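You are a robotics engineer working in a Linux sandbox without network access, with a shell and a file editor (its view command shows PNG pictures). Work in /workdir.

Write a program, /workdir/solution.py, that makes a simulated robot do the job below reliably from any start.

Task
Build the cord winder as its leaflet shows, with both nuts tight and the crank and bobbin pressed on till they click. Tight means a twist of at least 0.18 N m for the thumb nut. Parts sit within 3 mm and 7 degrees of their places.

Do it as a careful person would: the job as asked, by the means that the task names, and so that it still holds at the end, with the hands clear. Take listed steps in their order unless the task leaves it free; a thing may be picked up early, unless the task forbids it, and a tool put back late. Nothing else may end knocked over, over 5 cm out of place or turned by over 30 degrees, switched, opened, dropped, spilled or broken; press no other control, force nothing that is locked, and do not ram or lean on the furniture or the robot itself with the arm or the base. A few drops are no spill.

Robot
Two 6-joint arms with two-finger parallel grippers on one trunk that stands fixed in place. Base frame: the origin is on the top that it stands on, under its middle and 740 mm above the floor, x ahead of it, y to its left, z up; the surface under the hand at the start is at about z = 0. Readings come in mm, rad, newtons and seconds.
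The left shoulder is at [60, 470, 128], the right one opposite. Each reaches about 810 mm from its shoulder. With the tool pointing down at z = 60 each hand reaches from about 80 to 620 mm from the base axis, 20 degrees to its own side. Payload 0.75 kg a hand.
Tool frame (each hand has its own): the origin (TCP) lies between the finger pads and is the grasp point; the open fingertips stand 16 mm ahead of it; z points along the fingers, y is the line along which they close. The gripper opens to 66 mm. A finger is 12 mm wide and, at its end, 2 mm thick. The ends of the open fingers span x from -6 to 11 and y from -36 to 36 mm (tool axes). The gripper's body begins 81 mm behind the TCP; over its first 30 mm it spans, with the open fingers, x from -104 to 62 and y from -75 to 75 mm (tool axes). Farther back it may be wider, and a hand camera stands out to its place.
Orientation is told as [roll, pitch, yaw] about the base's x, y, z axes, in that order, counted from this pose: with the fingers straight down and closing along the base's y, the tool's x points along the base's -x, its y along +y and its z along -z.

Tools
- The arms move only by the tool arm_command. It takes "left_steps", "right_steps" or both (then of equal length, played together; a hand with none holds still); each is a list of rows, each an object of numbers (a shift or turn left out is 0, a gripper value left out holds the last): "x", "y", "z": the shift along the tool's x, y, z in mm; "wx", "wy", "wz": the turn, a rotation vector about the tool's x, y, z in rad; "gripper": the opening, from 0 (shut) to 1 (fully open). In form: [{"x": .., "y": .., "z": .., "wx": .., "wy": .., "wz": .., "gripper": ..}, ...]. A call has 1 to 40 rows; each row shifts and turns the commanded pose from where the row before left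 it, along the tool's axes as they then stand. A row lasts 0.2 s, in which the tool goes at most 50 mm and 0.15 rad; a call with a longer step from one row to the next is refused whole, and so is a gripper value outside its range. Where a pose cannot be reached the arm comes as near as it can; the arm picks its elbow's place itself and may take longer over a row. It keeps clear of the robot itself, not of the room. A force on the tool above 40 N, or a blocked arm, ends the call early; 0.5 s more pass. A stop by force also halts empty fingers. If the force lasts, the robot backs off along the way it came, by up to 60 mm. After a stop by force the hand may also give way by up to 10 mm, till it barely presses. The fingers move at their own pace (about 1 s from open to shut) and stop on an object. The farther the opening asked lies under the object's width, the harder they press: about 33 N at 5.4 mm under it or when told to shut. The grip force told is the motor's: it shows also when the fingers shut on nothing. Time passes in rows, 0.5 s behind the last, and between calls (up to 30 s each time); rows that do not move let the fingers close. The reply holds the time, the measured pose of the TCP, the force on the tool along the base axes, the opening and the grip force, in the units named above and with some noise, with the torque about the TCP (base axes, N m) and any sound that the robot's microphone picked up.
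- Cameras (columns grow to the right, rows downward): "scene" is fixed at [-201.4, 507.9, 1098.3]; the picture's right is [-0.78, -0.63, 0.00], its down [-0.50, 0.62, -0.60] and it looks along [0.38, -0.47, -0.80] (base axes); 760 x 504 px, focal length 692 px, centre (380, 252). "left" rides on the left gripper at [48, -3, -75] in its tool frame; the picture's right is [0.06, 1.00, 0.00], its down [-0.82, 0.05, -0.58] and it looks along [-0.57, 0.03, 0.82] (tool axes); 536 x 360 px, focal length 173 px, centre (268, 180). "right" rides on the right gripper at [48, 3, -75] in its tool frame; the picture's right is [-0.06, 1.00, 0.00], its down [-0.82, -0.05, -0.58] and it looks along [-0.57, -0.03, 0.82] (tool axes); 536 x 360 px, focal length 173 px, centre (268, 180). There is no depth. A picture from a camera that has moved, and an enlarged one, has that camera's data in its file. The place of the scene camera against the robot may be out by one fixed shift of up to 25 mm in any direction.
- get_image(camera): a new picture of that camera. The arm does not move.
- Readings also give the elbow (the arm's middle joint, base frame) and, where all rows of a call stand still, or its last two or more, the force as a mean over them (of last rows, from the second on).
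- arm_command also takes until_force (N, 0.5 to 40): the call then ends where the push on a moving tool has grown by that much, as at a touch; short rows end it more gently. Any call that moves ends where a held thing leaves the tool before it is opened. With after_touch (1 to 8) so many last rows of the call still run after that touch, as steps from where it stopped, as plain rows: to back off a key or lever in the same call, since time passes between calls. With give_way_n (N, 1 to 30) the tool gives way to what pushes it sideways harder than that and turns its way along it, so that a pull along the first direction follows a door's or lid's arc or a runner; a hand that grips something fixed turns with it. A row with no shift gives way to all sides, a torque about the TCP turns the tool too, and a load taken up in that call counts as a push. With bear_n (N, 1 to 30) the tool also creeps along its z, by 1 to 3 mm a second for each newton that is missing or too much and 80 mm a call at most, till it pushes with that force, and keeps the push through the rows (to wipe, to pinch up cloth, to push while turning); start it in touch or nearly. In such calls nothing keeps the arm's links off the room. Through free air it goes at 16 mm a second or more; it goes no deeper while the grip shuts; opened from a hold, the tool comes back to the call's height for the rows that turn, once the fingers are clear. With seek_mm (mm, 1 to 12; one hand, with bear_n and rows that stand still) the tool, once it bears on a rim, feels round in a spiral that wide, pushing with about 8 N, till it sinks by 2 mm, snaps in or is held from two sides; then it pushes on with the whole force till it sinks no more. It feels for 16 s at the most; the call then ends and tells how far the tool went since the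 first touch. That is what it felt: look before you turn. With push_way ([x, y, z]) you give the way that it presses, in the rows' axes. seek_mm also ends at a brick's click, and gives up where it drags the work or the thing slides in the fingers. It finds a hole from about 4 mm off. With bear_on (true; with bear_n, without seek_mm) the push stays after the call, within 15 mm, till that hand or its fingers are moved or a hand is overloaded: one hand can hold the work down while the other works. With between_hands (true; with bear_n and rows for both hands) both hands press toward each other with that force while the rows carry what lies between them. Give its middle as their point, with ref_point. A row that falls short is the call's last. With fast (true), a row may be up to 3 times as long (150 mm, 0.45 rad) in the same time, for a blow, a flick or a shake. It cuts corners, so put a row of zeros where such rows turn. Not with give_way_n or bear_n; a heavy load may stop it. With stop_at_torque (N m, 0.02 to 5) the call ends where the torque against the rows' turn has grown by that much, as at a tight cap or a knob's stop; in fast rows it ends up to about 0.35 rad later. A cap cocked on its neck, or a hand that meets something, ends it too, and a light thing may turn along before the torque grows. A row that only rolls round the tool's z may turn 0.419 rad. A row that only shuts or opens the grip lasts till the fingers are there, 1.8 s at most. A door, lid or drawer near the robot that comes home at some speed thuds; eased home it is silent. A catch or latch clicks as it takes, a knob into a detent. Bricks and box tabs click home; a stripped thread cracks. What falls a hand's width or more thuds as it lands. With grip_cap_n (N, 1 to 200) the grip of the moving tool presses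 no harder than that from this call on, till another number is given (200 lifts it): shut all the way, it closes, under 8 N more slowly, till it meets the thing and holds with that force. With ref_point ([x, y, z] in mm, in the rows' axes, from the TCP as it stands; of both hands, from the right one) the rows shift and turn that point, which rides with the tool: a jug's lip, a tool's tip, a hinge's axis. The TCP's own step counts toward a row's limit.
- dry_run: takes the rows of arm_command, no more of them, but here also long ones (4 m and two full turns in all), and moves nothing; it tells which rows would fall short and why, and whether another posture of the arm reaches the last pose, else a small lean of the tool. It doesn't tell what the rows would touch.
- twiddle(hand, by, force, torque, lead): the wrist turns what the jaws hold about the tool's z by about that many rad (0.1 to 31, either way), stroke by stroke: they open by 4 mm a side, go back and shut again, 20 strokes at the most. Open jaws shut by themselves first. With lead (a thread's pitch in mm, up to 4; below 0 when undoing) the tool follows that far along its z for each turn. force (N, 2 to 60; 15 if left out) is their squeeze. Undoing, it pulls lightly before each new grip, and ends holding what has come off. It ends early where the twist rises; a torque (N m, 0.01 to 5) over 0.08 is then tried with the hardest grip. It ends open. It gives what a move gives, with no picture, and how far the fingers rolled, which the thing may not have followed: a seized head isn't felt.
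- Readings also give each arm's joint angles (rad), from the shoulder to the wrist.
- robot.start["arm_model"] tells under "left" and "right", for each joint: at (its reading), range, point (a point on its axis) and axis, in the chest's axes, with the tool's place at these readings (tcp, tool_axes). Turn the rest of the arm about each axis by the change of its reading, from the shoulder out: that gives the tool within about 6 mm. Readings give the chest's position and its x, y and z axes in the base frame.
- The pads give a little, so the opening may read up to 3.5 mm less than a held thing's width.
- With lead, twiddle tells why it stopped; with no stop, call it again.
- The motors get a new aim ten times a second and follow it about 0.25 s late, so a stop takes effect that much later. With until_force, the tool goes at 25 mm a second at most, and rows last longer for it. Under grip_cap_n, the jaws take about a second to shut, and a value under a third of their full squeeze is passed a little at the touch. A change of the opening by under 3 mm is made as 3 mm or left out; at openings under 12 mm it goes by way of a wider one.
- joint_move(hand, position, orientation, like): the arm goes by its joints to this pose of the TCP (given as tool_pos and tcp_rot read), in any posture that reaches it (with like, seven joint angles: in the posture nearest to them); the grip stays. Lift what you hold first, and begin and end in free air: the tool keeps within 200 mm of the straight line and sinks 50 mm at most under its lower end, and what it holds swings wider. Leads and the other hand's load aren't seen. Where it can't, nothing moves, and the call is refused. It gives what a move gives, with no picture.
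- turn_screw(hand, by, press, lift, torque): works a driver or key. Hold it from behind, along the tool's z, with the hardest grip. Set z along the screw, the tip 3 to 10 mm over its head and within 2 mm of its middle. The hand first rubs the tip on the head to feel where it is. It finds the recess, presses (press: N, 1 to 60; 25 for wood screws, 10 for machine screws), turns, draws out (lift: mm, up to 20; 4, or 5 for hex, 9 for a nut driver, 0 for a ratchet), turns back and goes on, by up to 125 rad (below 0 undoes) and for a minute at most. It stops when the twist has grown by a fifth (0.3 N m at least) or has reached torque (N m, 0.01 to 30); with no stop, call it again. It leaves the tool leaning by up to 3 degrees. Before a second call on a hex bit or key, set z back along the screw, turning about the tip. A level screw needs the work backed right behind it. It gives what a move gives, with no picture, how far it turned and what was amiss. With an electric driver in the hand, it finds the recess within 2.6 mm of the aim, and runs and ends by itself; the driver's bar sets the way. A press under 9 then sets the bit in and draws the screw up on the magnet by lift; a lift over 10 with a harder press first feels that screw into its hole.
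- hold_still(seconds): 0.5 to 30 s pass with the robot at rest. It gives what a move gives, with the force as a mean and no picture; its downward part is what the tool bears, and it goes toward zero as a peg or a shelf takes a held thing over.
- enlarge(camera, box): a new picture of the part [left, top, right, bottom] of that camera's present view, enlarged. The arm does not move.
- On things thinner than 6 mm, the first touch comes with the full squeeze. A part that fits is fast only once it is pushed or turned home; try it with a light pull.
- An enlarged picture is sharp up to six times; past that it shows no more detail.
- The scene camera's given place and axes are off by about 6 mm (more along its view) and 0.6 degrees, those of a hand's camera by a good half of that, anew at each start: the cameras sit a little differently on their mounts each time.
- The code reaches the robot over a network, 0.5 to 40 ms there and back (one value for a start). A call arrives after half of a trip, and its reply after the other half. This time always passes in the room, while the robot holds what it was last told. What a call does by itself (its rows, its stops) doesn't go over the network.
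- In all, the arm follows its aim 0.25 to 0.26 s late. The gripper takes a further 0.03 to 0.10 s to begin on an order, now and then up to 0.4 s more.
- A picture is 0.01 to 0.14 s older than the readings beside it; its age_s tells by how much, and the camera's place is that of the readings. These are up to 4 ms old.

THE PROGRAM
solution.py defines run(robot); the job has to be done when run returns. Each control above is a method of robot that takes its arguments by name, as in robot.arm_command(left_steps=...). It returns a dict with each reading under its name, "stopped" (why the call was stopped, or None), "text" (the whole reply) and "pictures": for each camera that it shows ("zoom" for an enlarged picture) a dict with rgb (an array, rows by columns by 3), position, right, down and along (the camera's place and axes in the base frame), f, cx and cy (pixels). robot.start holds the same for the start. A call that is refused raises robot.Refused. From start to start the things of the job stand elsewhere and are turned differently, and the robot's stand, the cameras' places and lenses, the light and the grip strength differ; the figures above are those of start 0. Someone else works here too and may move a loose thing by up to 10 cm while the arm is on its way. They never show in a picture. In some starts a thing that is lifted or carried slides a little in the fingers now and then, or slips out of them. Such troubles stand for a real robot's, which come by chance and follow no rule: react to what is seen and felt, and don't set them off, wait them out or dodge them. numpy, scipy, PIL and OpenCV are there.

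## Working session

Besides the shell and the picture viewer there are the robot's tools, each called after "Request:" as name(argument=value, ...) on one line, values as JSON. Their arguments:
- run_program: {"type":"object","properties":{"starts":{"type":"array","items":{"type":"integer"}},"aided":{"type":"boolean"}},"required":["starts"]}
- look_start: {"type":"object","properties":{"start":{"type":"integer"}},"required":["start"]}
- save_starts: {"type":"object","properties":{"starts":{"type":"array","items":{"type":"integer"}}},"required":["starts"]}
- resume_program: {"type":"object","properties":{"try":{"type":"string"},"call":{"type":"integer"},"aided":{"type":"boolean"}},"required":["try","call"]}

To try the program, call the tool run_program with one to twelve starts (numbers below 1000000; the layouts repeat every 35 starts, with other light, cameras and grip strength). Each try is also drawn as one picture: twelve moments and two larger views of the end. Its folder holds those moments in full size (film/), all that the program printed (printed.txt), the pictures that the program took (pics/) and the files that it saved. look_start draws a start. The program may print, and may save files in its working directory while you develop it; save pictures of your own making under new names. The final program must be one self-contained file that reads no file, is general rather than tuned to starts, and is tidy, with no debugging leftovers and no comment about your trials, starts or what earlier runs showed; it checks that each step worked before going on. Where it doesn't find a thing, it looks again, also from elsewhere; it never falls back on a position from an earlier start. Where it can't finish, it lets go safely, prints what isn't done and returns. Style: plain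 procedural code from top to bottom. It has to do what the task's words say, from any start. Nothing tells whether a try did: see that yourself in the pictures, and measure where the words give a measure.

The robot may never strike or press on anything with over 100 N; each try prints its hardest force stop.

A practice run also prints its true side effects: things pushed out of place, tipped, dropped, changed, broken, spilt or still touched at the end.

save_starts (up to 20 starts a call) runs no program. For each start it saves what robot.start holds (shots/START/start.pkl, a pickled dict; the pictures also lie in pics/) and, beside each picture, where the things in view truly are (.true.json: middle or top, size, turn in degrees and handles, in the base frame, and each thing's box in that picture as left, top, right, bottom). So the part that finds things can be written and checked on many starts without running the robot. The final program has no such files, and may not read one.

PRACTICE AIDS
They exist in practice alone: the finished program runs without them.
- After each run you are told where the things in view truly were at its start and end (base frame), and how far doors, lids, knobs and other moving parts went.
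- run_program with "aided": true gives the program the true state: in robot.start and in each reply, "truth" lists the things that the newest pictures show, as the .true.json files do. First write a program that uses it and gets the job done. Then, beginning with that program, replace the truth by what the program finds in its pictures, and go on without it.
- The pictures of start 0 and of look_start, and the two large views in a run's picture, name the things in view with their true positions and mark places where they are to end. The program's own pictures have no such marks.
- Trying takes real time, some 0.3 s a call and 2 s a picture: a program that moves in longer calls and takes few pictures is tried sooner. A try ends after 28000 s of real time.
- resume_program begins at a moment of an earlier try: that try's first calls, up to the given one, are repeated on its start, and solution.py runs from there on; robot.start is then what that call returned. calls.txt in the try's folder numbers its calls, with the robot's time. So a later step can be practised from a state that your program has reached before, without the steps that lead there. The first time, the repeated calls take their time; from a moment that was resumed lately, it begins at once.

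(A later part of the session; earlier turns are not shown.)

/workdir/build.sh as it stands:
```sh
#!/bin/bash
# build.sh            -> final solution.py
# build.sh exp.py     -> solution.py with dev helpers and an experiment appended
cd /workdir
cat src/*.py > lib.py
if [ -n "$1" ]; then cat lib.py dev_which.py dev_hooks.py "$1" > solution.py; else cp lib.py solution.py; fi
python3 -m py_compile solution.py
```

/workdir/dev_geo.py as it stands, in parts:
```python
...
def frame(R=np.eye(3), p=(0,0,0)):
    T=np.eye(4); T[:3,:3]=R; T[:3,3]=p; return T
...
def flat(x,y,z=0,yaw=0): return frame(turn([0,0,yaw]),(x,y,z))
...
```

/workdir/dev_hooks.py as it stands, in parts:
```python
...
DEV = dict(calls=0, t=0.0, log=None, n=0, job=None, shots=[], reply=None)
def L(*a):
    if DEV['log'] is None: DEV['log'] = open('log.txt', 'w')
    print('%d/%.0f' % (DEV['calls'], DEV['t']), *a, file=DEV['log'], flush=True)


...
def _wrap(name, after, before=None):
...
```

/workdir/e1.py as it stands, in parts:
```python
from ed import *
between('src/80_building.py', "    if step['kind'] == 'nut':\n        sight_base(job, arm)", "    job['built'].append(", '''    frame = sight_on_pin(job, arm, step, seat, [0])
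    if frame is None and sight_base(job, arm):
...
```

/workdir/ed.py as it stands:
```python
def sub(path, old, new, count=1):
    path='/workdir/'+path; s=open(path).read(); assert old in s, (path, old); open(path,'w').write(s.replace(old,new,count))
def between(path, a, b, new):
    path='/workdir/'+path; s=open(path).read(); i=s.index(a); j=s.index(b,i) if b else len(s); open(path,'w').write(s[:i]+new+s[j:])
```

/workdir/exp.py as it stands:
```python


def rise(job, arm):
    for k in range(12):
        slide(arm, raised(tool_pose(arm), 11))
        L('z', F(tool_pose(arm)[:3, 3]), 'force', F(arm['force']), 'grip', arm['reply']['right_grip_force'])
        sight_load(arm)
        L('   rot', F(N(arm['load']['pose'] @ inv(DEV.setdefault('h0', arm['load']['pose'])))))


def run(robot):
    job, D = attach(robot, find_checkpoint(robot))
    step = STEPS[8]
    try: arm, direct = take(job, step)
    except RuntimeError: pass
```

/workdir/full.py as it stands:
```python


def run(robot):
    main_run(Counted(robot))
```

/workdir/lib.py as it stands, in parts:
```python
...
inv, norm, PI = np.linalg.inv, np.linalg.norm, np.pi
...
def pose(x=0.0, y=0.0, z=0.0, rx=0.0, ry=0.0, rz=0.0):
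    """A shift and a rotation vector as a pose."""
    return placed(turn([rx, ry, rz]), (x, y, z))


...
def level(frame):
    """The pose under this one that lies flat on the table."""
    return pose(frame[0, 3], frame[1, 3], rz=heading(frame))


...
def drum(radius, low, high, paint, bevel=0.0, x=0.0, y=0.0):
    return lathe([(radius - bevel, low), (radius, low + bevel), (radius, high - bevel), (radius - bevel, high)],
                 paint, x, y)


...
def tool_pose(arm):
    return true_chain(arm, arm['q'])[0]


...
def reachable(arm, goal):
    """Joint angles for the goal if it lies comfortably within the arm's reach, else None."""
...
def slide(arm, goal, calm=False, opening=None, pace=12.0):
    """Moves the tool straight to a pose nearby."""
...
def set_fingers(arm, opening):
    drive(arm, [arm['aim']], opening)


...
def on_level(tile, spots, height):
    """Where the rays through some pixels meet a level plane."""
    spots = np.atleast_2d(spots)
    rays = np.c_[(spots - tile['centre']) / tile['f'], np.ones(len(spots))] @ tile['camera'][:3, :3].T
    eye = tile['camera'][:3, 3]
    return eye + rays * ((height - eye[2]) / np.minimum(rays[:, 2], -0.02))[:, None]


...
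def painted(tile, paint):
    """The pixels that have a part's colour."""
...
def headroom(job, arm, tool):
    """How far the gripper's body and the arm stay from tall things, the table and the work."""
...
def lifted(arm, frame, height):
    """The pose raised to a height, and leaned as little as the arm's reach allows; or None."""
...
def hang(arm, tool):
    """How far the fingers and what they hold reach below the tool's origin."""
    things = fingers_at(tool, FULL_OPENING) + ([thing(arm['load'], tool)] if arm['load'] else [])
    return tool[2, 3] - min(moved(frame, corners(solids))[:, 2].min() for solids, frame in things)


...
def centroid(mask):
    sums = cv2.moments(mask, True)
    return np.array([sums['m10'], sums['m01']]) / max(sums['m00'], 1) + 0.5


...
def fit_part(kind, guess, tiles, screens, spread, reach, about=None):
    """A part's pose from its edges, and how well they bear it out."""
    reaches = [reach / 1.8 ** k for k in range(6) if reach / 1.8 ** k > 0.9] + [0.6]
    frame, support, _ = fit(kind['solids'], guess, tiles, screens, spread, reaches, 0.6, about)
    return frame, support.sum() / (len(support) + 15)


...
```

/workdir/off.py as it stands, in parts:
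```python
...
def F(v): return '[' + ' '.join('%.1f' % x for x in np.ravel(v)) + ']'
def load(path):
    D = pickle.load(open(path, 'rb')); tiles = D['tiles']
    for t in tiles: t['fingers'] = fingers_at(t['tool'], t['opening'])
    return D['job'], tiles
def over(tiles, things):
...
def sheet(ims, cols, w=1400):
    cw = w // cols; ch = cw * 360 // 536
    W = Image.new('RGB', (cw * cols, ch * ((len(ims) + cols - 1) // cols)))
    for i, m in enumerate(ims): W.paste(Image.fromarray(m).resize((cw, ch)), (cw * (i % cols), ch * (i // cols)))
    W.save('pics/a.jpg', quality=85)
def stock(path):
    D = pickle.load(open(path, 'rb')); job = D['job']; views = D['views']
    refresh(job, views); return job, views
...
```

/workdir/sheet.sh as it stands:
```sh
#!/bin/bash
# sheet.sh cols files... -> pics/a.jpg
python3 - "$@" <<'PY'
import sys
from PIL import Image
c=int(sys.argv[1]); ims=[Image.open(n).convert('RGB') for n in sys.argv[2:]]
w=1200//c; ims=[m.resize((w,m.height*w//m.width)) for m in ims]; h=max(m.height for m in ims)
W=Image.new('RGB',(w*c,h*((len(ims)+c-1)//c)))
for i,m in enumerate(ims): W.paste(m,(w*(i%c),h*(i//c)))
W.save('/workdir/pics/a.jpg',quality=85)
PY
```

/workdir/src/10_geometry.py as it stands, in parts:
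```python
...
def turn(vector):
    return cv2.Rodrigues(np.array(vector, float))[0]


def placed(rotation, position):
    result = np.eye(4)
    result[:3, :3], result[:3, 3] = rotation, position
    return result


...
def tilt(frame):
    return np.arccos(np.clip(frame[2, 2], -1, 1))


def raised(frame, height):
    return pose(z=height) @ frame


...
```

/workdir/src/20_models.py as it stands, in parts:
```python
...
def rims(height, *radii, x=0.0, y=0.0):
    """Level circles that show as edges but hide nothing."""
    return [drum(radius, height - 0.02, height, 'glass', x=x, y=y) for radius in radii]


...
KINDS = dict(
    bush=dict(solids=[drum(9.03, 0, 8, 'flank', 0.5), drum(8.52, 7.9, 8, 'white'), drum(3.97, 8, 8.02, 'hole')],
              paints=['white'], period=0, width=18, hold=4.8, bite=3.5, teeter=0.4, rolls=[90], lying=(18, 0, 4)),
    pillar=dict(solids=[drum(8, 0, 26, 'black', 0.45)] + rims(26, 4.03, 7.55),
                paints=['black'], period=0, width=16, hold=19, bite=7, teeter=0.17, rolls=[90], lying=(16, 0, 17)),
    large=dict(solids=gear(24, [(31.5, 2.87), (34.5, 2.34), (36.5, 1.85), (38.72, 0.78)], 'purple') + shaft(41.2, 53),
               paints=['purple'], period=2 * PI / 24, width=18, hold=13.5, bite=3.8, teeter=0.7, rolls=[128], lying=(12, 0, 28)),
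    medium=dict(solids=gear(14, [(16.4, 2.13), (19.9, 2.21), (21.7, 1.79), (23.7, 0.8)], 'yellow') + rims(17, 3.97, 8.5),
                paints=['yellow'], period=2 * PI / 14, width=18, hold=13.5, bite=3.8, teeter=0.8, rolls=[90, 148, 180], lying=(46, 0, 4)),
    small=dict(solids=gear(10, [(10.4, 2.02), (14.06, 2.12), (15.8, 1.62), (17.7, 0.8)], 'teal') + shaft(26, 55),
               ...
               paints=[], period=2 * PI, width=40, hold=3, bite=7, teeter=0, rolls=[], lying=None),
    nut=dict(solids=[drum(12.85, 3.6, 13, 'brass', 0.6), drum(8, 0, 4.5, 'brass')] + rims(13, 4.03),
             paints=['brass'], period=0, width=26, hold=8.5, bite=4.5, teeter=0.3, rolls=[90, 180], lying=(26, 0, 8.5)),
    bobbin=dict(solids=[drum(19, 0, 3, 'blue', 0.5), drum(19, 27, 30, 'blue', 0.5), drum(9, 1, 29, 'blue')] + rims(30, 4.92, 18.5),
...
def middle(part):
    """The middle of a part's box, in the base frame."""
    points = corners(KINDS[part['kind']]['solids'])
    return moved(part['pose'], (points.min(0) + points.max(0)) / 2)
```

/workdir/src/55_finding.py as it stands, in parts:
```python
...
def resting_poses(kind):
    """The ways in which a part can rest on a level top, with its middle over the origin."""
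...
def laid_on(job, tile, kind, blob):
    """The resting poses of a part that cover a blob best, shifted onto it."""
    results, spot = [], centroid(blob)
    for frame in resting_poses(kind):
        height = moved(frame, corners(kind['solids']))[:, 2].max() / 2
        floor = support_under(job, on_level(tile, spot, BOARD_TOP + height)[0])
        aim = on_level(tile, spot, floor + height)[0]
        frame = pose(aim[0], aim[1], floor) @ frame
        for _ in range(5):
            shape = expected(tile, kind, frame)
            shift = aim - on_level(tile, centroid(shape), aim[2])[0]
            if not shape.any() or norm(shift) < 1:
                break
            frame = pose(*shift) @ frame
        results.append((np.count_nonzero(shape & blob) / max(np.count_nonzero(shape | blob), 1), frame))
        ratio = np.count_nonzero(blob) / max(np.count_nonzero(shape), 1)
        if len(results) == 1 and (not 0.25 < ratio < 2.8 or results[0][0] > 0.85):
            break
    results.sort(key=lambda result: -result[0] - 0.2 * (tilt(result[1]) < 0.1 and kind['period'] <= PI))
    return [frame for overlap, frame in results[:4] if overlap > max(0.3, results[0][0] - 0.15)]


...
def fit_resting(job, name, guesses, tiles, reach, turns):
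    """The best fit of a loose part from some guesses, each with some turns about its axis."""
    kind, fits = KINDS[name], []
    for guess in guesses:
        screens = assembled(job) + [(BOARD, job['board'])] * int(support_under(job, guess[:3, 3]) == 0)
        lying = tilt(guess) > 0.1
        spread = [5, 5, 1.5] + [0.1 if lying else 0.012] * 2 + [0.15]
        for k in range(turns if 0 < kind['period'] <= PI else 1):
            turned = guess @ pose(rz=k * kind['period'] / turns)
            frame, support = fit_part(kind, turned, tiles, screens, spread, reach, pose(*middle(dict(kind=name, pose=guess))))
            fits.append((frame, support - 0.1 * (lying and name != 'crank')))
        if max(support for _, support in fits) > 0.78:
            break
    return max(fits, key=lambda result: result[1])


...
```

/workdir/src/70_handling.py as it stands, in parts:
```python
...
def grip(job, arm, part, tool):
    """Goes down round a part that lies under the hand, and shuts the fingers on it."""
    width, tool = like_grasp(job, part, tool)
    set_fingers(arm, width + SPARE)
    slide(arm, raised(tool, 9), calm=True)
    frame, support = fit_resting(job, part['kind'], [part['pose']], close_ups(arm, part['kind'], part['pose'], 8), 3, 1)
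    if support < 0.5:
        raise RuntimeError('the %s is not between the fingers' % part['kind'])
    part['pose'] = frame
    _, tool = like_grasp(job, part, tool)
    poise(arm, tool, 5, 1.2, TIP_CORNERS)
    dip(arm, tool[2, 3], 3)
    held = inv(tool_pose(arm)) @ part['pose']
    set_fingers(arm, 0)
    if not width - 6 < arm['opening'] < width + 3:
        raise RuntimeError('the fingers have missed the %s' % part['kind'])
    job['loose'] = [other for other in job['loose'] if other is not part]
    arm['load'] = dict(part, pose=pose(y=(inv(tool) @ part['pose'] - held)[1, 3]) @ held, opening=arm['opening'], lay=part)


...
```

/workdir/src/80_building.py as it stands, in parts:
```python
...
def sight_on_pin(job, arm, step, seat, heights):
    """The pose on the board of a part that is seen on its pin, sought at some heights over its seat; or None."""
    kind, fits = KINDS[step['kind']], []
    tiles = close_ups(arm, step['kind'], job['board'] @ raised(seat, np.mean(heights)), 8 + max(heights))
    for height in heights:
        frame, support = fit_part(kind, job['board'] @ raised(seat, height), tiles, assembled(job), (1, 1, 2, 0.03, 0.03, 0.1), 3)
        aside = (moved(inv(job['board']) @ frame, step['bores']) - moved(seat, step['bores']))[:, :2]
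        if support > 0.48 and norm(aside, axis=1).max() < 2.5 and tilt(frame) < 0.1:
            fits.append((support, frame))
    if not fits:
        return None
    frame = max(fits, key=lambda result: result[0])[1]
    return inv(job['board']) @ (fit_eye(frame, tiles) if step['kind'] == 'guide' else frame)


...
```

```bash
cd /workdir && python3 - <<'E'
from ed import *
sub('src/20_models.py', "drum(8, 0, 4.5, 'brass')] + rims(13, 4.03),", "drum(8, 0, 4.5, 'brass')] + rims(13, 4.03) + rims(0.02, 4.03, 7.6),")
sub('src/70_handling.py', """    if support < 0.5:
        raise RuntimeError('the %s is not between the fingers' % part['kind'])""", """    if support < 0.33:
        raise RuntimeError('the %s is not between the fingers' % part['kind'])""")
E
./build.sh full.py; cat > t36.py <<'E'
from off import *
import glob
K=KINDS['nut']
def both(job,fr,tiles,reach=4):
    out=[]
    for g in fr, fr@pose(z=13,rx=PI):
        f,s=fit_part(K,g,tiles,[],[5,5,1.5,0.012,0.012,0.15],reach,pose(*middle(dict(kind='nut',pose=g))))
        out.append((f,s,g))
    return out
ims=[]
for path in ['runs/035_start15/stock_768.pkl']+sorted(glob.glob('runs/035_*/stock_1??.pkl')):
    job,views=stock(path)
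    for p in job['loose']:
        if p['kind']=='nut':
            v=min(views,key=lambda v:norm(v[0]['tool'][:3,3]-p['pose'][:3,3]))
            o=both(job,level(p['pose']),v); print(path[5:],F(p['pose'][:3,3]),' '.join('%.2f dz %.1f |'%(s,f[2,3]-g[2,3]) for f,s,g in o))
for n in 818,858,898:
    job,t=load('runs/035_start15/err_%d_1.pkl'%n)
    p=on_level(t[0],centroid(painted(t[0],'brass')),64)[0]
    for z in 54,57:
        o=both(job,pose(p[0],p[1],z),t,6); print(n,' '.join('%.2f z %.1f |'%(s,f[2,3]) for f,s,g in o))
    ims+=[over(t,[(K['solids'],f)])[0] for f,s,g in o]
sheet(ims[:4],4,1600)
E
python3 t36.py
```

```text
035_start15/stock_768.pkl [246.4 -461.0 -0.6] 0.72 dz -0.6 | 0.51 dz -0.5 |
035_start15/stock_768.pkl [329.8 -393.7 -0.5] 0.78 dz -0.3 | 0.72 dz -0.5 |
035_start10/stock_143.pkl [122.1 -352.5 -0.5] 0.79 dz -0.1 | 0.53 dz 0.5 |
035_start10/stock_143.pkl [305.9 -338.5 -0.7] 0.78 dz -0.6 | 0.50 dz -0.1 |
035_start11/stock_131.pkl [163.7 -337.8 -0.5] 0.79 dz -0.3 | 0.50 dz -0.0 |
035_start11/stock_131.pkl [269.1 -360.9 -0.4] 0.78 dz -0.6 | 0.51 dz -0.4 |
035_start12/stock_155.pkl [271.8 -515.9 -0.4] 0.72 dz -0.4 | 0.51 dz -0.5 |
035_start12/stock_155.pkl [228.4 -325.3 -0.5] 0.68 dz -0.4 | 0.57 dz 0.6 |
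035_start14/stock_131.pkl [53.8 -214.7 -0.3] 0.75 dz -0.3 | 0.56 dz 0.7 |
035_start14/stock_131.pkl [433.8 -308.9 -0.4] 0.76 dz -0.4 | 0.48 dz -0.5 |
035_start15/stock_137.pkl [326.5 -446.0 -0.5] 0.77 dz -0.4 | 0.51 dz -0.2 |
035_start15/stock_137.pkl [245.3 -462.9 -0.3] 0.70 dz -0.4 | 0.43 dz -0.5 |
035_start16/stock_131.pkl [368.4 -334.1 -0.6] 0.76 dz -0.3 | 0.49 dz -0.4 |
035_start16/stock_131.pkl [168.3 -385.9 -0.3] 0.70 dz -0.4 | 0.47 dz -0.5 |
818 0.51 z 50.2 | 0.72 z 64.1 |
818 0.32 z 57.1 | 0.66 z 66.9 |
858 0.35 z 55.4 | 0.72 z 64.5 |
858 0.38 z 56.3 | 0.61 z 66.2 |
898 0.22 z 54.1 | 0.18 z 67.1 |
898 0.21 z 56.8 | 0.22 z 70.0 |
```

View /workdir/pics/a.jpg

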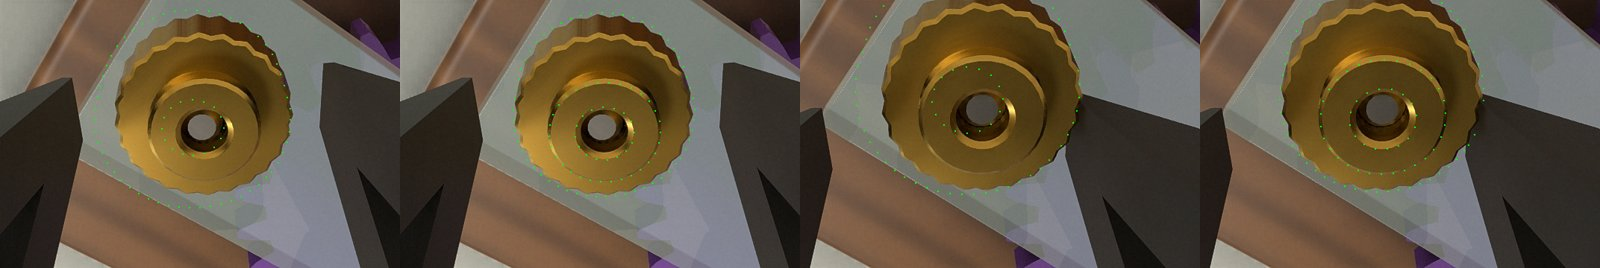

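```bash
cd /workdir && python3 - <<'E'
from ed import *
sub('src/20_models.py', "rolls=[90, 180]", "rolls=[180, 90]")
sub('src/20_models.py', "rolls=[90, 148, 180]", "rolls=[180, 90, 148]")
sub('src/20_models.py', "'yellow') + rims(17, 3.97, 8.5),", "'yellow') + rims(17, 3.97, 8.5) + rims(0.02, 3.97),")
sub('src/10_geometry.py', "def raised(frame, height):", "def flat(frame):\n    \"\"\"Whether a pose is upright or upside down.\"\"\"\n    return abs(frame[2, 2]) > 0.995\n\n\ndef raised(frame, height):")
sub('src/55_finding.py', """    for frame in resting_poses(kind):
        height =""", """    for frame in resting_poses(kind):
        if not flat(frame) and max(overlap * flat(tried) for overlap, tried in results) > 0.85:
            break
        height =""")
sub('src/55_finding.py', """        ratio = np.count_nonzero(blob) / max(np.count_nonzero(shape), 1)
        if len(results) == 1 and (not 0.25 < ratio < 2.8 or results[0][0] > 0.85):
            break
    results.sort(key=lambda result: -result[0] - 0.2 * (tilt(result[1]) < 0.1 and kind['period'] <= PI))
""", """        if len(results) == 1 and not 0.25 < np.count_nonzero(blob) / max(np.count_nonzero(shape), 1) < 2.8:
            break
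    results.sort(key=lambda result: -result[0] - 0.2 * (flat(result[1]) and kind['period'] <= PI))
""")
sub('src/55_finding.py', "        lying = tilt(guess) > 0.1\n", "        lying = not flat(guess)\n")
sub('src/80_building.py', "if support > 0.48 and norm(aside, axis=1).max() < 2.5 and tilt(frame) < 0.1:", "if support > 0.48 and norm(aside, axis=1).max() < 2.5 and tilt(frame) < 0.1 and frame[2, 3] > seat[2, 3] - 3.5:")
E
grep -h "on_pin \[" runs/03[345]*/log.txt | awk '{print $5}' | sort -n | awk '{a[NR]=$1} END{print a[1],a[2],a[3],a[4],a[5],a[6],a[7],a[8],a[int(NR/2)],a[NR-3],a[NR-2],a[NR-1],a[NR]}'
cat > drops.py <<'E'


NM = {'white bush': 'bush', 'large gear': 'large', 'medium gear': 'medium', 'small gear': 'small', 'black pillar': 'pillar', 'cord spool': 'spool', 'cord guide': 'guide', 'thumb nut': 'nut', 'crank': 'crank', 'empty bobbin': 'bobbin', 'gear cover': 'cover'}
DEV['limit'] = 9000
DROPPED = set(globals().get('SKIP', ()))
_grip0 = grip


def grip(job, arm, part, tool):
    _grip0(job, arm, part, tool)
    name = part['kind']
    if name in DROPPED or part['pose'][2, 3] > 25: return
    DROPPED.add(name)
    rng = np.random.default_rng(int(DEV['t'] * 100))
    slide(arm, lifted(arm, tool_pose(arm), tool_pose(arm)[2, 3] + 25))
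    for _ in range(30):
        T = tool_pose(arm); a = rng.uniform(0, 2 * PI); m = rng.uniform(0, 0.12 if name == 'cover' else 0.6)
        goal = placed(turn(m * np.array([np.cos(a), np.sin(a), 0])) @ T[:3, :3], T[:3, 3] + (0, 0, rng.uniform(15, 85)))
        if reachable(arm, goal) is not None and headroom(job, arm, goal) > min(0, headroom(job, arm, T)) and goal[2, 3] - hang(arm, goal) > 25:
            slide(arm, goal); break
    set_fingers(arm, 66)
    L('DROP', name, 'from', F(tool_pose(arm)[:3, 3]), 'tilt %.0f' % (180 - 57.3 * tilt(tool_pose(arm))))
    arm['load']['opening'] = -99
    raise RuntimeError('dropped')


def _truth(name, near):
    T = DEV.get('truth') or []
    T = T.get('things', T) if isinstance(T, dict) else T
    return ['%s tilt %s' % (t.get('centre'), t.get('tilt')) for t in T if NM.get(t['name']) == name and norm(np.array(t['centre'])[:2] - near[:2]) < 90]


_wrap('find_again', lambda r, dt, job, arm, part: L('   truth', _truth(part['kind'], middle(part)), 'seen tilt %.0f' % (57.3 * tilt((r or part)['pose']))))
E
cat full.py | sed -n '1,200p' > /tmp/f.py; cat drops.py /tmp/f.py > exp.py; ./build.sh exp.py; cat dev_which.py | head; python3 t34.py 15 12
```

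```text
-5.1 -4.9 -4.9 -4.5 -1.6 -1.5 -1.4 -1.3 0.4 2.6 2.7 2.9 4.2
STARTS={0: [287.9, 8.6, 214.6, 321.1, -430.4, 241.6], 1: [396.4, 469.6, 276.4, 257.6, -378.2, 281.6], 2: [288.5, 8.3, 214.6, 350.0, -276.4, 262.9], 3: [397.0, 470.7, 279.6, 348.8, -396.5, 284.9], 4: [395.9, 469.4, 203.7, 320.6, -306.5, 344.7], 5: [288.4, 9.8, 213.8, 383.7, -285.0, 248.5], 6: [347.7, 59.6, 213.7, 291.3, -199.7, 277.0], 7: [395.9, 470.8, 203.8, 342.3, -335.2, 309.6], 8: [396.5, 469.5, 251.3, 352.3, -370.2, 256.8], 9: [395.3, 469.2, 203.0, 316.9, -394.4, 311.7], 10: [395.5, 470.5, 203.5, 286.1, -304.2, 318.8], 11: [395.2, 470.7, 203.2, 300.5, -291.0, 325.0], 12: [395.4, 469.4, 203.4, 288.6, -389.3, 311.1], 13: [288.6, -1.2, 214.0, 335.5, -419.3, 338.7], 14: [288.5, -4.1, 217.7, 275.2, -315.5, 337.5], 15: [395.7, 469.5, 203.5, 265.1, -324.0, 341.9], 16: [396.9, 469.4, 286.6, 355.4, -453.6, 292.3], 17: [344.2, 76.0, 214.3, 310.2, -280.8, 276.1], 18: [395.0, 469.0, 203.1, 285.4, -403.7, 345.4], 19: [397.2, 470.8, 286.9, 303.9, -413.9, 293.1]}
def which(robot):
    v=np.array(robot.start["left_tool_pos"]+robot.start["right_tool_pos"]); return min(STARTS,key=lambda s:np.abs(v-STARTS[s]).sum())
15 bus 1.37 pil 1.40 lar 1.66 med 1.56 sma 1.52 nut 1.53/1.17[445 107] bob 1.69 cra 1.66/0.96[361 -251] gui 1.58 spo 1.65 31s
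12 bus 1.30 pil 1.37(1/2) lar 1.68 med 1.60/0.98[333 309] sma 1.55 nut 1.53/1.14[335 295] bob 1.59 cra 1.64/1.18[333 435] gui 1.48 spo 1.56 34s
```

Request:
run_program(starts=[17,18,19,2,3,4], aided=true)

```text
start 17: the program ran to its end; ended at 4623 s after 3030 calls; force stops 1, the hardest at 40 N; side effects: none; picture: runs/036_start17/film.png
truly, at the start (base frame, mm): winder base middle [286.0, -75.0, 33.0], turned -94.0 degrees; white bush middle [180.0, -357.0, 4.0], turned -152.0 degrees; white bush middle [148.0, -20.0, 4.0], turned 9.0 degrees; white bush middle [462.0, -101.0, 4.0], turned -81.0 degrees; large gear middle [249.0, 223.0, 27.0], turned 12.0 degrees; medium gear middle [104.0, 163.0, 9.0], turned 32.0 degrees; small gear middle [120.0, 57.0, 28.0], turned 142.0 degrees; black pillar middle [320.0, -272.0, 13.0], turned -92.0 degrees; black pillar middle [477.0, -344.0, 13.0], turned 17.0 degrees; gear cover middle [411.0, -75.0, 15.0], turned -90.0 degrees; cord spool middle [394.0, -310.0, 25.0], turned -153.0 degrees; cord guide middle [442.0, 222.0, 28.0], turned 178.0 degrees; thumb nut middle [130.0, -105.0, 7.0], turned -153.0 degrees; thumb nut middle [306.0, -312.0, 7.0], turned 10.0 degrees; crank middle [377.0, 168.0, 10.0], turned -47.0 degrees; empty bobbin middle [444.0, -226.0, 15.0], turned 180.0 degrees
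truly, at the end (base frame, mm): winder base middle [282.0, -75.0, 33.0], turned -96.0 degrees; large gear middle [288.0, -12.0, 55.0], turned 86.0 degrees; medium gear middle [283.0, -69.0, 37.0], turned -94.0 degrees; small gear middle [279.0, -105.0, 56.0], turned 151.0 degrees; black pillar middle [275.0, -146.0, 33.0], turned 95.0 degrees; black pillar middle [294.0, 43.0, 33.0], turned 58.0 degrees; gear cover middle [284.0, -51.0, 49.0], turned -96.0 degrees; cord spool middle [305.0, -187.0, 45.0], turned -21.0 degrees; cord guide middle [234.0, -181.0, 48.0], turned 85.0 degrees; thumb nut middle [294.0, 43.0, 58.0], turned 151.0 degrees; thumb nut middle [275.0, -146.0, 58.0], turned -34.0 degrees; crank middle [286.0, -30.0, 88.0], turned -96.0 degrees; empty bobbin middle [279.0, -105.0, 70.0], turned 83.0 degrees; pink peg bar middle [286.0, 374.0, 13.0], turned -92.0 degrees; pink peg bar middle [236.0, 378.0, 13.0], turned -87.0 degrees; yellow peg bar middle [336.0, 378.0, 13.0], turned 91.0 degrees
bush for the large gear: the bush is not between the fingers
bush for the large gear: dropped
large gear: dropped
medium gear: dropped
small gear: dropped
first pillar: dropped
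second pillar: the second pillar is not where it was seen
second pillar: the second pillar is not where it was seen
second pillar: the second pillar is not where it was seen
cover: dropped
first thumb nut: dropped
bobbin: dropped
crank: dropped
crank: the left arm was stopped in row 2 (left hand): the force on the tool passed its limit at 40 N (the readings are from after the stop); the commanded pose is now the measured one
cord guide: dropped
cord spool: dropped
The cord winder is built.

start 18: the program ran to its end; ended at 2380 s after 1488 calls; force stops 6, the hardest at 40 N; side effects: none; picture: runs/036_start18/film.png
truly, at the start (base frame, mm): winder base middle [321.0, -130.0, 33.0], turned -90.0 degrees; white bush middle [296.0, -423.0, 4.0], turned -129.0 degrees; white bush middle [257.0, -348.0, 4.0], turned 141.0 degrees; white bush middle [61.0, -223.0, 4.0], turned -155.0 degrees; large gear middle [200.0, -74.0, 27.0], turned 88.0 degrees; medium gear middle [84.0, -7.0, 9.0], turned 95.0 degrees; small gear middle [403.0, 149.0, 28.0], turned -70.0 degrees; black pillar middle [82.0, -290.0, 13.0], turned -88.0 degrees; black pillar middle [425.0, -38.0, 13.0], turned 72.0 degrees; gear cover middle [480.0, -121.0, 15.0], turned -90.0 degrees; cord spool middle [180.0, -163.0, 25.0], turned 138.0 degrees; cord guide middle [508.0, 182.0, 28.0], turned -115.0 degrees; thumb nut middle [549.0, -440.0, 7.0], turned -89.0 degrees; thumb nut middle [353.0, -459.0, 7.0], turned -135.0 degrees; crank middle [402.0, 59.0, 10.0], turned -175.0 degrees; empty bobbin middle [322.0, -359.0, 15.0], turned -44.0 degrees
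truly, at the end (base frame, mm): winder base middle [322.0, -129.0, 33.0], turned -90.0 degrees; large gear middle [322.0, -66.0, 55.0], turned -105.0 degrees; medium gear middle [322.0, -124.0, 37.0], turned -13.0 degrees; small gear middle [322.0, -160.0, 56.0], turned -162.0 degrees; black pillar middle [322.0, -11.0, 33.0], turned 121.0 degrees; black pillar middle [396.0, -100.0, 8.0], turned 178.0 degrees; gear cover middle [480.0, -121.0, 15.0], turned -90.0 degrees; cord spool middle [180.0, -163.0, 25.0], turned 138.0 degrees; cord guide middle [508.0, 182.0, 28.0], turned -115.0 degrees; thumb nut middle [549.0, -440.0, 7.0], turned -89.0 degrees; thumb nut middle [353.0, -459.0, 7.0], turned -135.0 degrees; crank middle [402.0, 59.0, 10.0], turned -175.0 degrees; empty bobbin middle [322.0, -359.0, 15.0], turned -44.0 degrees; pink peg bar middle [286.0, 328.0, 13.0], turned -87.0 degrees; teal peg bar middle [236.0, 324.0, 13.0], turned -89.0 degrees; pink peg bar middle [336.0, 324.0, 13.0], turned -92.0 degrees
bush for the large gear: dropped
large gear: dropped
medium gear: the medium gear is not where it was seen
medium gear: dropped
small gear: dropped
first pillar: dropped
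second pillar: the right arm was stopped in row 6 (right hand): the force on the tool passed its limit at 40 N (the readings are from after the stop); the commanded pose is now the measured one
second pillar: the right arm was stopped in row 11 (right hand): the force on the tool passed its limit at 40 N (the readings are from after the stop); the commanded pose is now the measured one
second pillar: the right arm was stopped in row 11 (right hand): the force on the tool passed its limit at 40 N (the readings are from after the stop); the commanded pose is now the measured one
second pillar: the right arm was stopped in row 11 (right hand): the force on the tool passed its limit at 40 N (the readings are from after the stop); the commanded pose is now the measured one
second pillar: the right arm was stopped in row 11 (right hand): the force on the tool passed its limit at 40 N (the readings are from after the stop); the commanded pose is now the measured one
second pillar: the right arm was stopped in row 11 (right hand): the force on the tool passed its limit at 40 N (the readings are from after the stop); the commanded pose is now the measured one
Not done: second pillar, cover, first thumb nut, second thumb nut, bobbin, crank, cord guide, cord spool

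start 19: the program ran to its end; ended at 3748 s after 2823 calls; force stops 0; side effects: none; picture: runs/036_start19/film.png
truly, at the start (base frame, mm): winder base middle [282.0, -52.0, 33.0], turned -89.0 degrees; white bush middle [380.0, -263.0, 4.0], turned 122.0 degrees; white bush middle [114.0, -69.0, 4.0], turned 12.0 degrees; white bush middle [266.0, -357.0, 4.0], turned 85.0 degrees; large gear middle [173.0, 227.0, 27.0], turned 104.0 degrees; medium gear middle [342.0, 249.0, 9.0], turned 92.0 degrees; small gear middle [315.0, 165.0, 28.0], turned -9.0 degrees; black pillar middle [304.0, -246.0, 13.0], turned 50.0 degrees; gear cover middle [392.0, -70.0, 15.0], turned -89.0 degrees; cord spool middle [374.0, -391.0, 25.0], turned 145.0 degrees; cord guide middle [113.0, 52.0, 28.0], turned -101.0 degrees; thumb nut middle [176.0, -308.0, 7.0], turned 7.0 degrees; thumb nut middle [180.0, -247.0, 7.0], turned 76.0 degrees; crank middle [452.0, 129.0, 10.0], turned 64.0 degrees; empty bobbin middle [90.0, -298.0, 15.0], turned 7.0 degrees; stud rail middle [404.0, 508.0, 9.0], turned 2.0 degrees
truly, at the end (base frame, mm): winder base middle [280.0, -52.0, 33.0], turned -89.0 degrees; large gear middle [279.0, 11.0, 55.0], turned 2.0 degrees; medium gear middle [280.0, -46.0, 37.0], turned 14.0 degrees; small gear middle [281.0, -83.0, 55.0], turned 14.0 degrees; black pillar middle [279.0, 66.0, 33.0], turned -126.0 degrees; black pillar middle [281.0, -124.0, 33.0], turned -128.0 degrees; gear cover middle [279.0, -29.0, 49.0], turned -89.0 degrees; cord spool middle [374.0, -391.0, 25.0], turned 145.0 degrees; cord guide middle [113.0, 52.0, 28.0], turned -101.0 degrees; thumb nut middle [281.0, -124.0, 58.0], turned 73.0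 degrees; thumb nut middle [279.0, 66.0, 58.0], turned 103.0 degrees; crank middle [452.0, 129.0, 10.0], turned 64.0 degrees; empty bobbin middle [281.0, -83.0, 70.0], turned -154.0 degrees; pink peg bar middle [286.0, 374.0, 13.0], turned -92.0 degrees; pink peg bar middle [236.0, 378.0, 13.0], turned -87.0 degrees; yellow peg bar middle [336.0, 378.0, 13.0], turned 91.0 degrees
bush for the large gear: dropped
large gear: dropped
medium gear: dropped
small gear: dropped
first pillar: dropped
cover: dropped
first thumb nut: dropped
bobbin: the fingers have missed the bobbin
bobbin: dropped
bobbin: the bobbin does not click
bobbin: the bobbin does not click
bobbin: the bobbin does not click
bobbin: the bobbin does not click
Not done: bobbin, crank, cord guide, cord spool

start 2: the program ran to its end; ended at 3497 s after 2525 calls; force stops 1, the hardest at 40 N; side effects: none; picture: runs/036_start2/film.png
truly, at the start (base frame, mm): winder base middle [284.0, -79.0, 33.0], turned 86.0 degrees; white bush middle [64.0, -330.0, 4.0], turned -68.0 degrees; white bush middle [69.0, -129.0, 4.0], turned 162.0 degrees; white bush middle [394.0, -274.0, 4.0], turned -113.0 degrees; large gear middle [255.0, 254.0, 27.0], turned -5.0 degrees; medium gear middle [323.0, 117.0, 9.0], turned -89.0 degrees; small gear middle [448.0, 153.0, 28.0], turned 24.0 degrees; black pillar middle [90.0, -292.0, 13.0], turned -150.0 degrees; black pillar middle [329.0, -438.0, 13.0], turned -58.0 degrees; gear cover middle [409.0, -79.0, 15.0], turned -87.0 degrees; cord spool middle [255.0, -264.0, 25.0], turned 95.0 degrees; cord guide middle [264.0, 166.0, 28.0], turned -69.0 degrees; thumb nut middle [178.0, -108.0, 7.0], turned -108.0 degrees; thumb nut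 middle [156.0, -334.0, 7.0], turned -126.0 degrees; crank middle [203.0, 134.0, 10.0], turned -20.0 degrees; empty bobbin middle [372.0, -364.0, 15.0], turned 176.0 degrees
truly, at the end (base frame, mm): winder base middle [281.0, -80.0, 33.0], turned 86.0 degrees; white bush middle [281.0, -86.0, 24.0], turned -116.0 degrees; large gear middle [277.0, -143.0, 55.0], turned -110.0 degrees; medium gear middle [281.0, -86.0, 37.0], turned 10.0 degrees; small gear middle [283.0, -49.0, 55.0], turned 84.0 degrees; black pillar middle [273.0, -198.0, 33.0], turned 26.0 degrees; gear cover middle [279.0, -103.0, 49.0], turned 86.0 degrees; cord spool middle [255.0, -264.0, 25.0], turned 95.0 degrees; cord guide middle [264.0, 166.0, 28.0], turned -69.0 degrees; thumb nut middle [273.0, -198.0, 58.0], turned 26.0 degrees; thumb nut middle [286.0, -9.0, 58.0], turned -59.0 degrees; crank middle [203.0, 134.0, 10.0], turned -20.0 degrees; empty bobbin middle [283.0, -49.0, 70.0], turned 136.0 degrees; pink peg bar middle [286.0, 374.0, 13.0], turned -92.0 degrees; pink peg bar middle [236.0, 378.0, 13.0], turned -87.0 degrees; yellow peg bar middle [336.0, 378.0, 13.0], turned 91.0 degrees
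bush for the large gear: dropped
large gear: dropped
medium gear: dropped
small gear: dropped
small gear: the small does not sit in the fingers as it should
first pillar: dropped
cover: dropped
cover: the cover catches on its way down
first thumb nut: dropped
bobbin: dropped
bobbin: the bobbin does not click
bobbin: the bobbin does not click
bobbin: the right arm was stopped in row 3 (right hand): the force on the tool passed its limit at 40 N (the readings are from after the stop); the commanded pose is now the measured one
bobbin: the bobbin does not click
bobbin: the bobbin does not click
Not done: bobbin, crank, cord guide, cord spool

start 3: the program ran to its end; ended at 1818 s after 1174 calls; force stops 0; side effects: none; picture: runs/036_start3/film.png
truly, at the start (base frame, mm): winder base middle [332.0, -133.0, 33.0], turned -86.0 degrees; white bush middle [184.0, -142.0, 4.0], turned -87.0 degrees; white bush middle [184.0, -384.0, 4.0], turned 97.0 degrees; white bush middle [140.0, -98.0, 4.0], turned -83.0 degrees; large gear middle [140.0, 166.0, 27.0], turned -26.0 degrees; medium gear middle [273.0, 207.0, 9.0], turned -27.0 degrees; small gear middle [162.0, -31.0, 28.0], turned -75.0 degrees; black pillar middle [225.0, -319.0, 13.0], turned 12.0 degrees; black pillar middle [299.0, -344.0, 13.0], turned 164.0 degrees; gear cover middle [460.0, -109.0, 15.0], turned -86.0 degrees; cord spool middle [359.0, -321.0, 25.0], turned -91.0 degrees; cord guide middle [218.0, -66.0, 28.0], turned 147.0 degrees; thumb nut middle [519.0, -361.0, 7.0], turned -52.0 degrees; thumb nut middle [449.0, -420.0, 7.0], turned -97.0 degrees; crank middle [341.0, 130.0, 10.0], turned 148.0 degrees; empty bobbin middle [253.0, -405.0, 15.0], turned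 -15.0 degrees
truly, at the end (base frame, mm): winder base middle [332.0, -133.0, 33.0], turned -86.0 degrees; white bush middle [334.0, -164.0, 24.0], turned 114.0 degrees; large gear middle [327.0, -70.0, 55.0], turned -101.0 degrees; medium gear middle [331.0, -128.0, 37.0], turned 68.0 degrees; small gear middle [104.0, 8.0, 11.0], turned -136.0 degrees; black pillar middle [225.0, -319.0, 13.0], turned 12.0 degrees; black pillar middle [299.0, -344.0, 13.0], turned 164.0 degrees; gear cover middle [460.0, -109.0, 15.0], turned -86.0 degrees; cord spool middle [359.0, -321.0, 25.0], turned -91.0 degrees; cord guide middle [218.0, -66.0, 28.0], turned 147.0 degrees; thumb nut middle [519.0, -361.0, 7.0], turned -52.0 degrees; thumb nut middle [449.0, -420.0, 7.0], turned -97.0 degrees; crank middle [341.0, 130.0, 10.0], turned 148.0 degrees; empty bobbin middle [253.0, -405.0, 15.0], turned -15.0 degrees; pink peg bar middle [286.0, 328.0, 13.0], turned -87.0 degrees; teal peg bar middle [236.0, 324.0, 13.0], turned -89.0 degrees
bush for the large gear: dropped
large gear: dropped
medium gear: dropped
small gear: dropped
small gear: the fingers have missed the small
small gear: the fingers have missed the small
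small gear: the fingers have missed the small
small gear: the fingers have missed the small
small gear: the fingers have missed the small
Not done: small gear, first pillar, second pillar, cover, first thumb nut, second thumb nut, bobbin, crank, cord guide, cord spool

start 4: the program ran to its end; ended at 5838 s after 3858 calls; force stops 0; side effects: none; picture: runs/036_start4/film.png
truly, at the start (base frame, mm): winder base middle [283.0, -52.0, 33.0], turned -93.0 degrees; white bush middle [257.0, -227.0, 4.0], turned -64.0 degrees; white bush middle [303.0, -284.0, 4.0], turned 52.0 degrees; white bush middle [174.0, -231.0, 4.0], turned 2.0 degrees; large gear middle [136.0, 140.0, 27.0], turned 147.0 degrees; medium gear middle [159.0, 15.0, 9.0], turned -102.0 degrees; small gear middle [303.0, 171.0, 28.0], turned 155.0 degrees; black pillar middle [236.0, -357.0, 13.0], turned -103.0 degrees; black pillar middle [210.0, -257.0, 13.0], turned -42.0 degrees; gear cover middle [445.0, -98.0, 15.0], turned -86.0 degrees; cord spool middle [469.0, -328.0, 25.0], turned -1.0 degrees; cord guide middle [444.0, 59.0, 28.0], turned -93.0 degrees; thumb nut middle [172.0, -190.0, 7.0], turned -114.0 degrees; thumb nut middle [403.0, -268.0, 7.0], turned -4.0 degrees; crank middle [375.0, 184.0, 10.0], turned 82.0 degrees; empty bobbin middle [66.0, -306.0, 15.0], turned -34.0 degrees
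truly, at the end (base frame, mm): winder base middle [280.0, -51.0, 33.0], turned -94.0 degrees; large gear middle [284.0, 12.0, 55.0], turned 41.0 degrees; medium gear middle [280.0, -46.0, 37.0], turned 139.0 degrees; small gear middle [277.0, -82.0, 56.0], turned -134.0 degrees; black pillar middle [274.0, -123.0, 33.0], turned -61.0 degrees; black pillar middle [288.0, 67.0, 33.0], turned -92.0 degrees; gear cover middle [281.0, -28.0, 49.0], turned -94.0 degrees; cord spool middle [372.0, -446.0, 21.0], turned -31.0 degrees; cord guide middle [234.0, -158.0, 48.0], turned -92.0 degrees; thumb nut middle [288.0, 67.0, 58.0], turned -169.0 degrees; thumb nut middle [275.0, -123.0, 58.0], turned -40.0 degrees; crank middle [283.0, -6.0, 88.0], turned -94.0 degrees; empty bobbin middle [277.0, -82.0, 70.0], turned -108.0 degrees; pink peg bar middle [286.0, 374.0, 13.0], turned -92.0 degrees; pink peg bar middle [236.0, 378.0, 13.0], turned -87.0 degrees; yellow peg bar middle [336.0, 378.0, 13.0], turned 91.0 degrees
bush for the large gear: dropped
large gear: dropped
medium gear: dropped
small gear: dropped
first pillar: dropped
second pillar: the second pillar is not where it was seen
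cover: dropped
first thumb nut: dropped
bobbin: dropped
crank: dropped
cord guide: dropped
cord spool: dropped
cord spool: the cord spool is not where it was seen
cord spool: the cord spool is not where it was seen
cord spool: the cord spool is not where it was seen
cord spool: the cord spool is not where it was seen
cord spool: the cord spool is not where it was seen
Not done: cord spool
```

```bash
cd /workdir; cat > dl.sh <<'E'
#!/bin/bash
# dl.sh run 'from pattern' lines
grep -A$3 -m1 "$2" runs/$1/log.txt | grep -v "checkpoint\|poise miss\|  base \|  seek\|on_pin None" | cut -c1-${4:-190}
E
chmod +x dl.sh; ./dl.sh 036_start18 "DONE first pillar" 45 260; for r in 17 19 2 4; do echo == $r; grep -A14 "DROP bobbin" runs/036_start$r/log.txt | grep "truth\|choose\|DROP" | cut -c1-150; done
```

```text
991/1556 DONE first pillar cpu 267
1034/1600 stock 26s nut[364.3 -456.2]1.69 bobbin[330.3 -356.1]1.69 crank[405.6 63.9]1.64* cover[484.6 -116.0]1.58 guide[510.2 189.3]1.58 spool[185.1 -162.3]1.55 pillar[400.4 -95.6]1.30* nut[387.8 301.6]1.16*
1034/1600 choose second pillar [400.4 -95.6 7.4] score 1.30 right lean -0 relay 27s
1038/1639  find None
1038/1639    truth ['[396.0, -100.0, 8.0] tilt 90'] seen tilt 87
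1038/1639 choose second pillar [399.5 -95.5 7.6] score 1.24 right lean -0 relay 0s
1042/1650  find ('[0.2 0.3 -1.8]', 'sup 0.62 score 1.12')
1042/1650    truth ['[396.0, -100.0, 8.0] tilt 90'] seen tilt 88
1050/1667    >> arm_command stopped in row 6 (right hand): the force on the tool passed its limit at 40 N (the readings are from after the stop); the commanded pose is now the measured one | right [398.5, -96.4, 38.6] [0.063, -0.035, 1.428] open 30.8
1050/1667 !! drive the right arm was stopped in row 6 (right hand): the force on the tool passed its limit at 40 N (the readings are from after the stop); the commanded pose is now the measured one
1111/1735 stock 18s nut[560.0 -434.1]1.65 nut[364.7 -456.4]1.65 cover[484.6 -115.3]1.63 spool[184.6 -161.5]1.62 guide[513.3 187.3]1.62 bobbin[331.2 -355.8]1.60 crank[407.0 62.0]1.56* pillar[399.1 -96.4]1.40*
1111/1735 choose second pillar [399.1 -96.4 7.3] score 1.40 right lean -0 relay 0s
1115/1766  find ('[0.8 1.2 -1.0]', 'sup 0.63 score 1.12')
1115/1766    truth ['[396.0, -100.0, 8.0] tilt 90'] seen tilt 92
1124/1787    >> arm_command stopped in row 11 (right hand): the force on the tool passed its limit at 40 N (the readings are from after the stop); the commanded pose is now the measured one | right [399.8, -97.1, 38.6] [0.055, -0.042, 1.43] open 30.8
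1124/1787 !! drive the right arm was stopped in row 11 (right hand): the force on the tool passed its limit at 40 N (the readings are from after the stop); the commanded pose is now the measured one
1191/1859 stock 21s bobbin[330.8 -356.7]1.67 cover[484.5 -115.8]1.65 nut[365.0 -455.9]1.65 guide[512.6 187.0]1.64 crank[405.4 63.2]1.64* nut[560.4 -434.1]1.64 spool[184.9 -162.3]1.58 pillar[400.2 -96.1]1.34*
1191/1859 choose second pillar [400.2 -96.1 7.8] score 1.34 right lean -0 relay 0s
1195/1893  find ('[-0.5 0.7 0.3]', 'sup 0.64 score 1.30')
1195/1893    truth ['[396.0, -100.0, 8.0] tilt 90'] seen tilt 90
1202/1908    >> arm_command stopped in row 11 (right hand): the force on the tool passed its limit at 40 N (the readings are from after the stop); the commanded pose is now the measured one | right [398.3, -100.4, 38.2] [-0.063, 0.04, -1.715] open 30.8
1202/1908 !! drive the right arm was stopped in row 11 (right hand): the force on the tool passed its limit at 40 N (the readings are from after the stop); the commanded pose is now the measured one
1263/1983 stock 16s nut[560.6 -434.0]1.67 bobbin[331.3 -356.2]1.65 cover[484.4 -115.5]1.64 nut[364.1 -456.6]1.63 crank[405.5 63.5]1.62* spool[184.1 -161.6]1.61 guide[507.8 188.4]1.61
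1307/2044 stock 23s nut[364.6 -456.1]1.69 bobbin[330.5 -356.1]1.68 cover[484.2 -115.7]1.62 guide[509.8 189.6]1.57 crank[404.7 63.5]1.57* spool[184.9 -161.9]1.56 pillar[399.9 -95.1]1.28* nut[378.3 297.7]1.07
1307/2044 choose second pillar [399.9 -95.1 7.4] score 1.28 right lean -0 relay 24s
1311/2079  find None
1311/2079    truth ['[396.0, -100.0, 8.0] tilt 90'] seen tilt 86
1311/2079 choose second pillar [399.9 -96.0 7.8] score 1.14 right lean -0 relay 0s
1315/2090  find ('[-0.3 0.4 0.1]', 'sup 0.64 score 1.28')
1315/2090    truth ['[396.0, -100.0, 8.0] tilt 90'] seen tilt 90
1323/2108    >> arm_command stopped in row 11 (right hand): the force on the tool passed its limit at 40 N (the readings are from after the stop); the commanded pose is now the measured one | right [398.9, -101.3, 38.4] [-0.061, 0.039, -1.716] open 30.8
1323/2108 !! drive the right arm was stopped in row 11 (right hand): the force on the tool passed its limit at 40 N (the readings are from after the stop); the commanded pose is now the measured one
== 17
2199/3340 DROP bobbin from [436.4 -218.5 84.3] tilt 24
2271/3419 choose bobbin [460.1 -234.7 14.8] score 1.64 right lean 11 relay 0s
2275/3452    truth ['[466.0, -236.0, 15.0] tilt 0'] seen tilt 1
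== 19
2261/3049 DROP bobbin from [89.3 -298.7 87.0] tilt 44
2333/3126 choose bobbin [2.3 -280.6 18.9] score 1.52 right lean 34 relay 4s
2338/3169    truth ['[1.0, -277.0, 19.0] tilt 90'] seen tilt 91
2338/3169 choose bobbin [2.9 -278.8 19.2] score 1.58 right lean 26 relay 1s
2341/3174    truth ['[1.0, -277.0, 19.0] tilt 90'] seen tilt 90
== 2
1878/2706 DROP bobbin from [372.9 -361.7 130.4] tilt 6
1949/2776 choose bobbin [445.7 -329.3 17.0] score 1.73 right lean 29 relay 0s
1954/2814    truth ['[442.0, -329.0, 15.0] tilt 180'] seen tilt 0
== 4
1888/2812 DROP bobbin from [69.1 -299.9 87.4] tilt 42
2003/2964 choose bobbin [48.8 -334.5 14.3] score 1.48 right lean 29 relay 21s
2007/2999    truth ['[45.0, -334.0, 15.0] tilt 0'] seen tilt 0
```

```bash
cd /workdir && for r in 17 19 2 4; do f=$(grep -A30 "DROP bobbin" runs/036_start$r/log.txt | grep "load sup" | head -1 | cut -d/ -f1); ls runs/036_start$r/v$(printf %04d $f)_load.jpg; done > o1.txt; ./sheet.sh 4 $(cat o1.txt); cat o1.txt
```

```text
runs/036_start17/v2288_load.jpg
runs/036_start19/v2355_load.jpg
runs/036_start2/v1966_load.jpg
runs/036_start4/v2021_load.jpg
```

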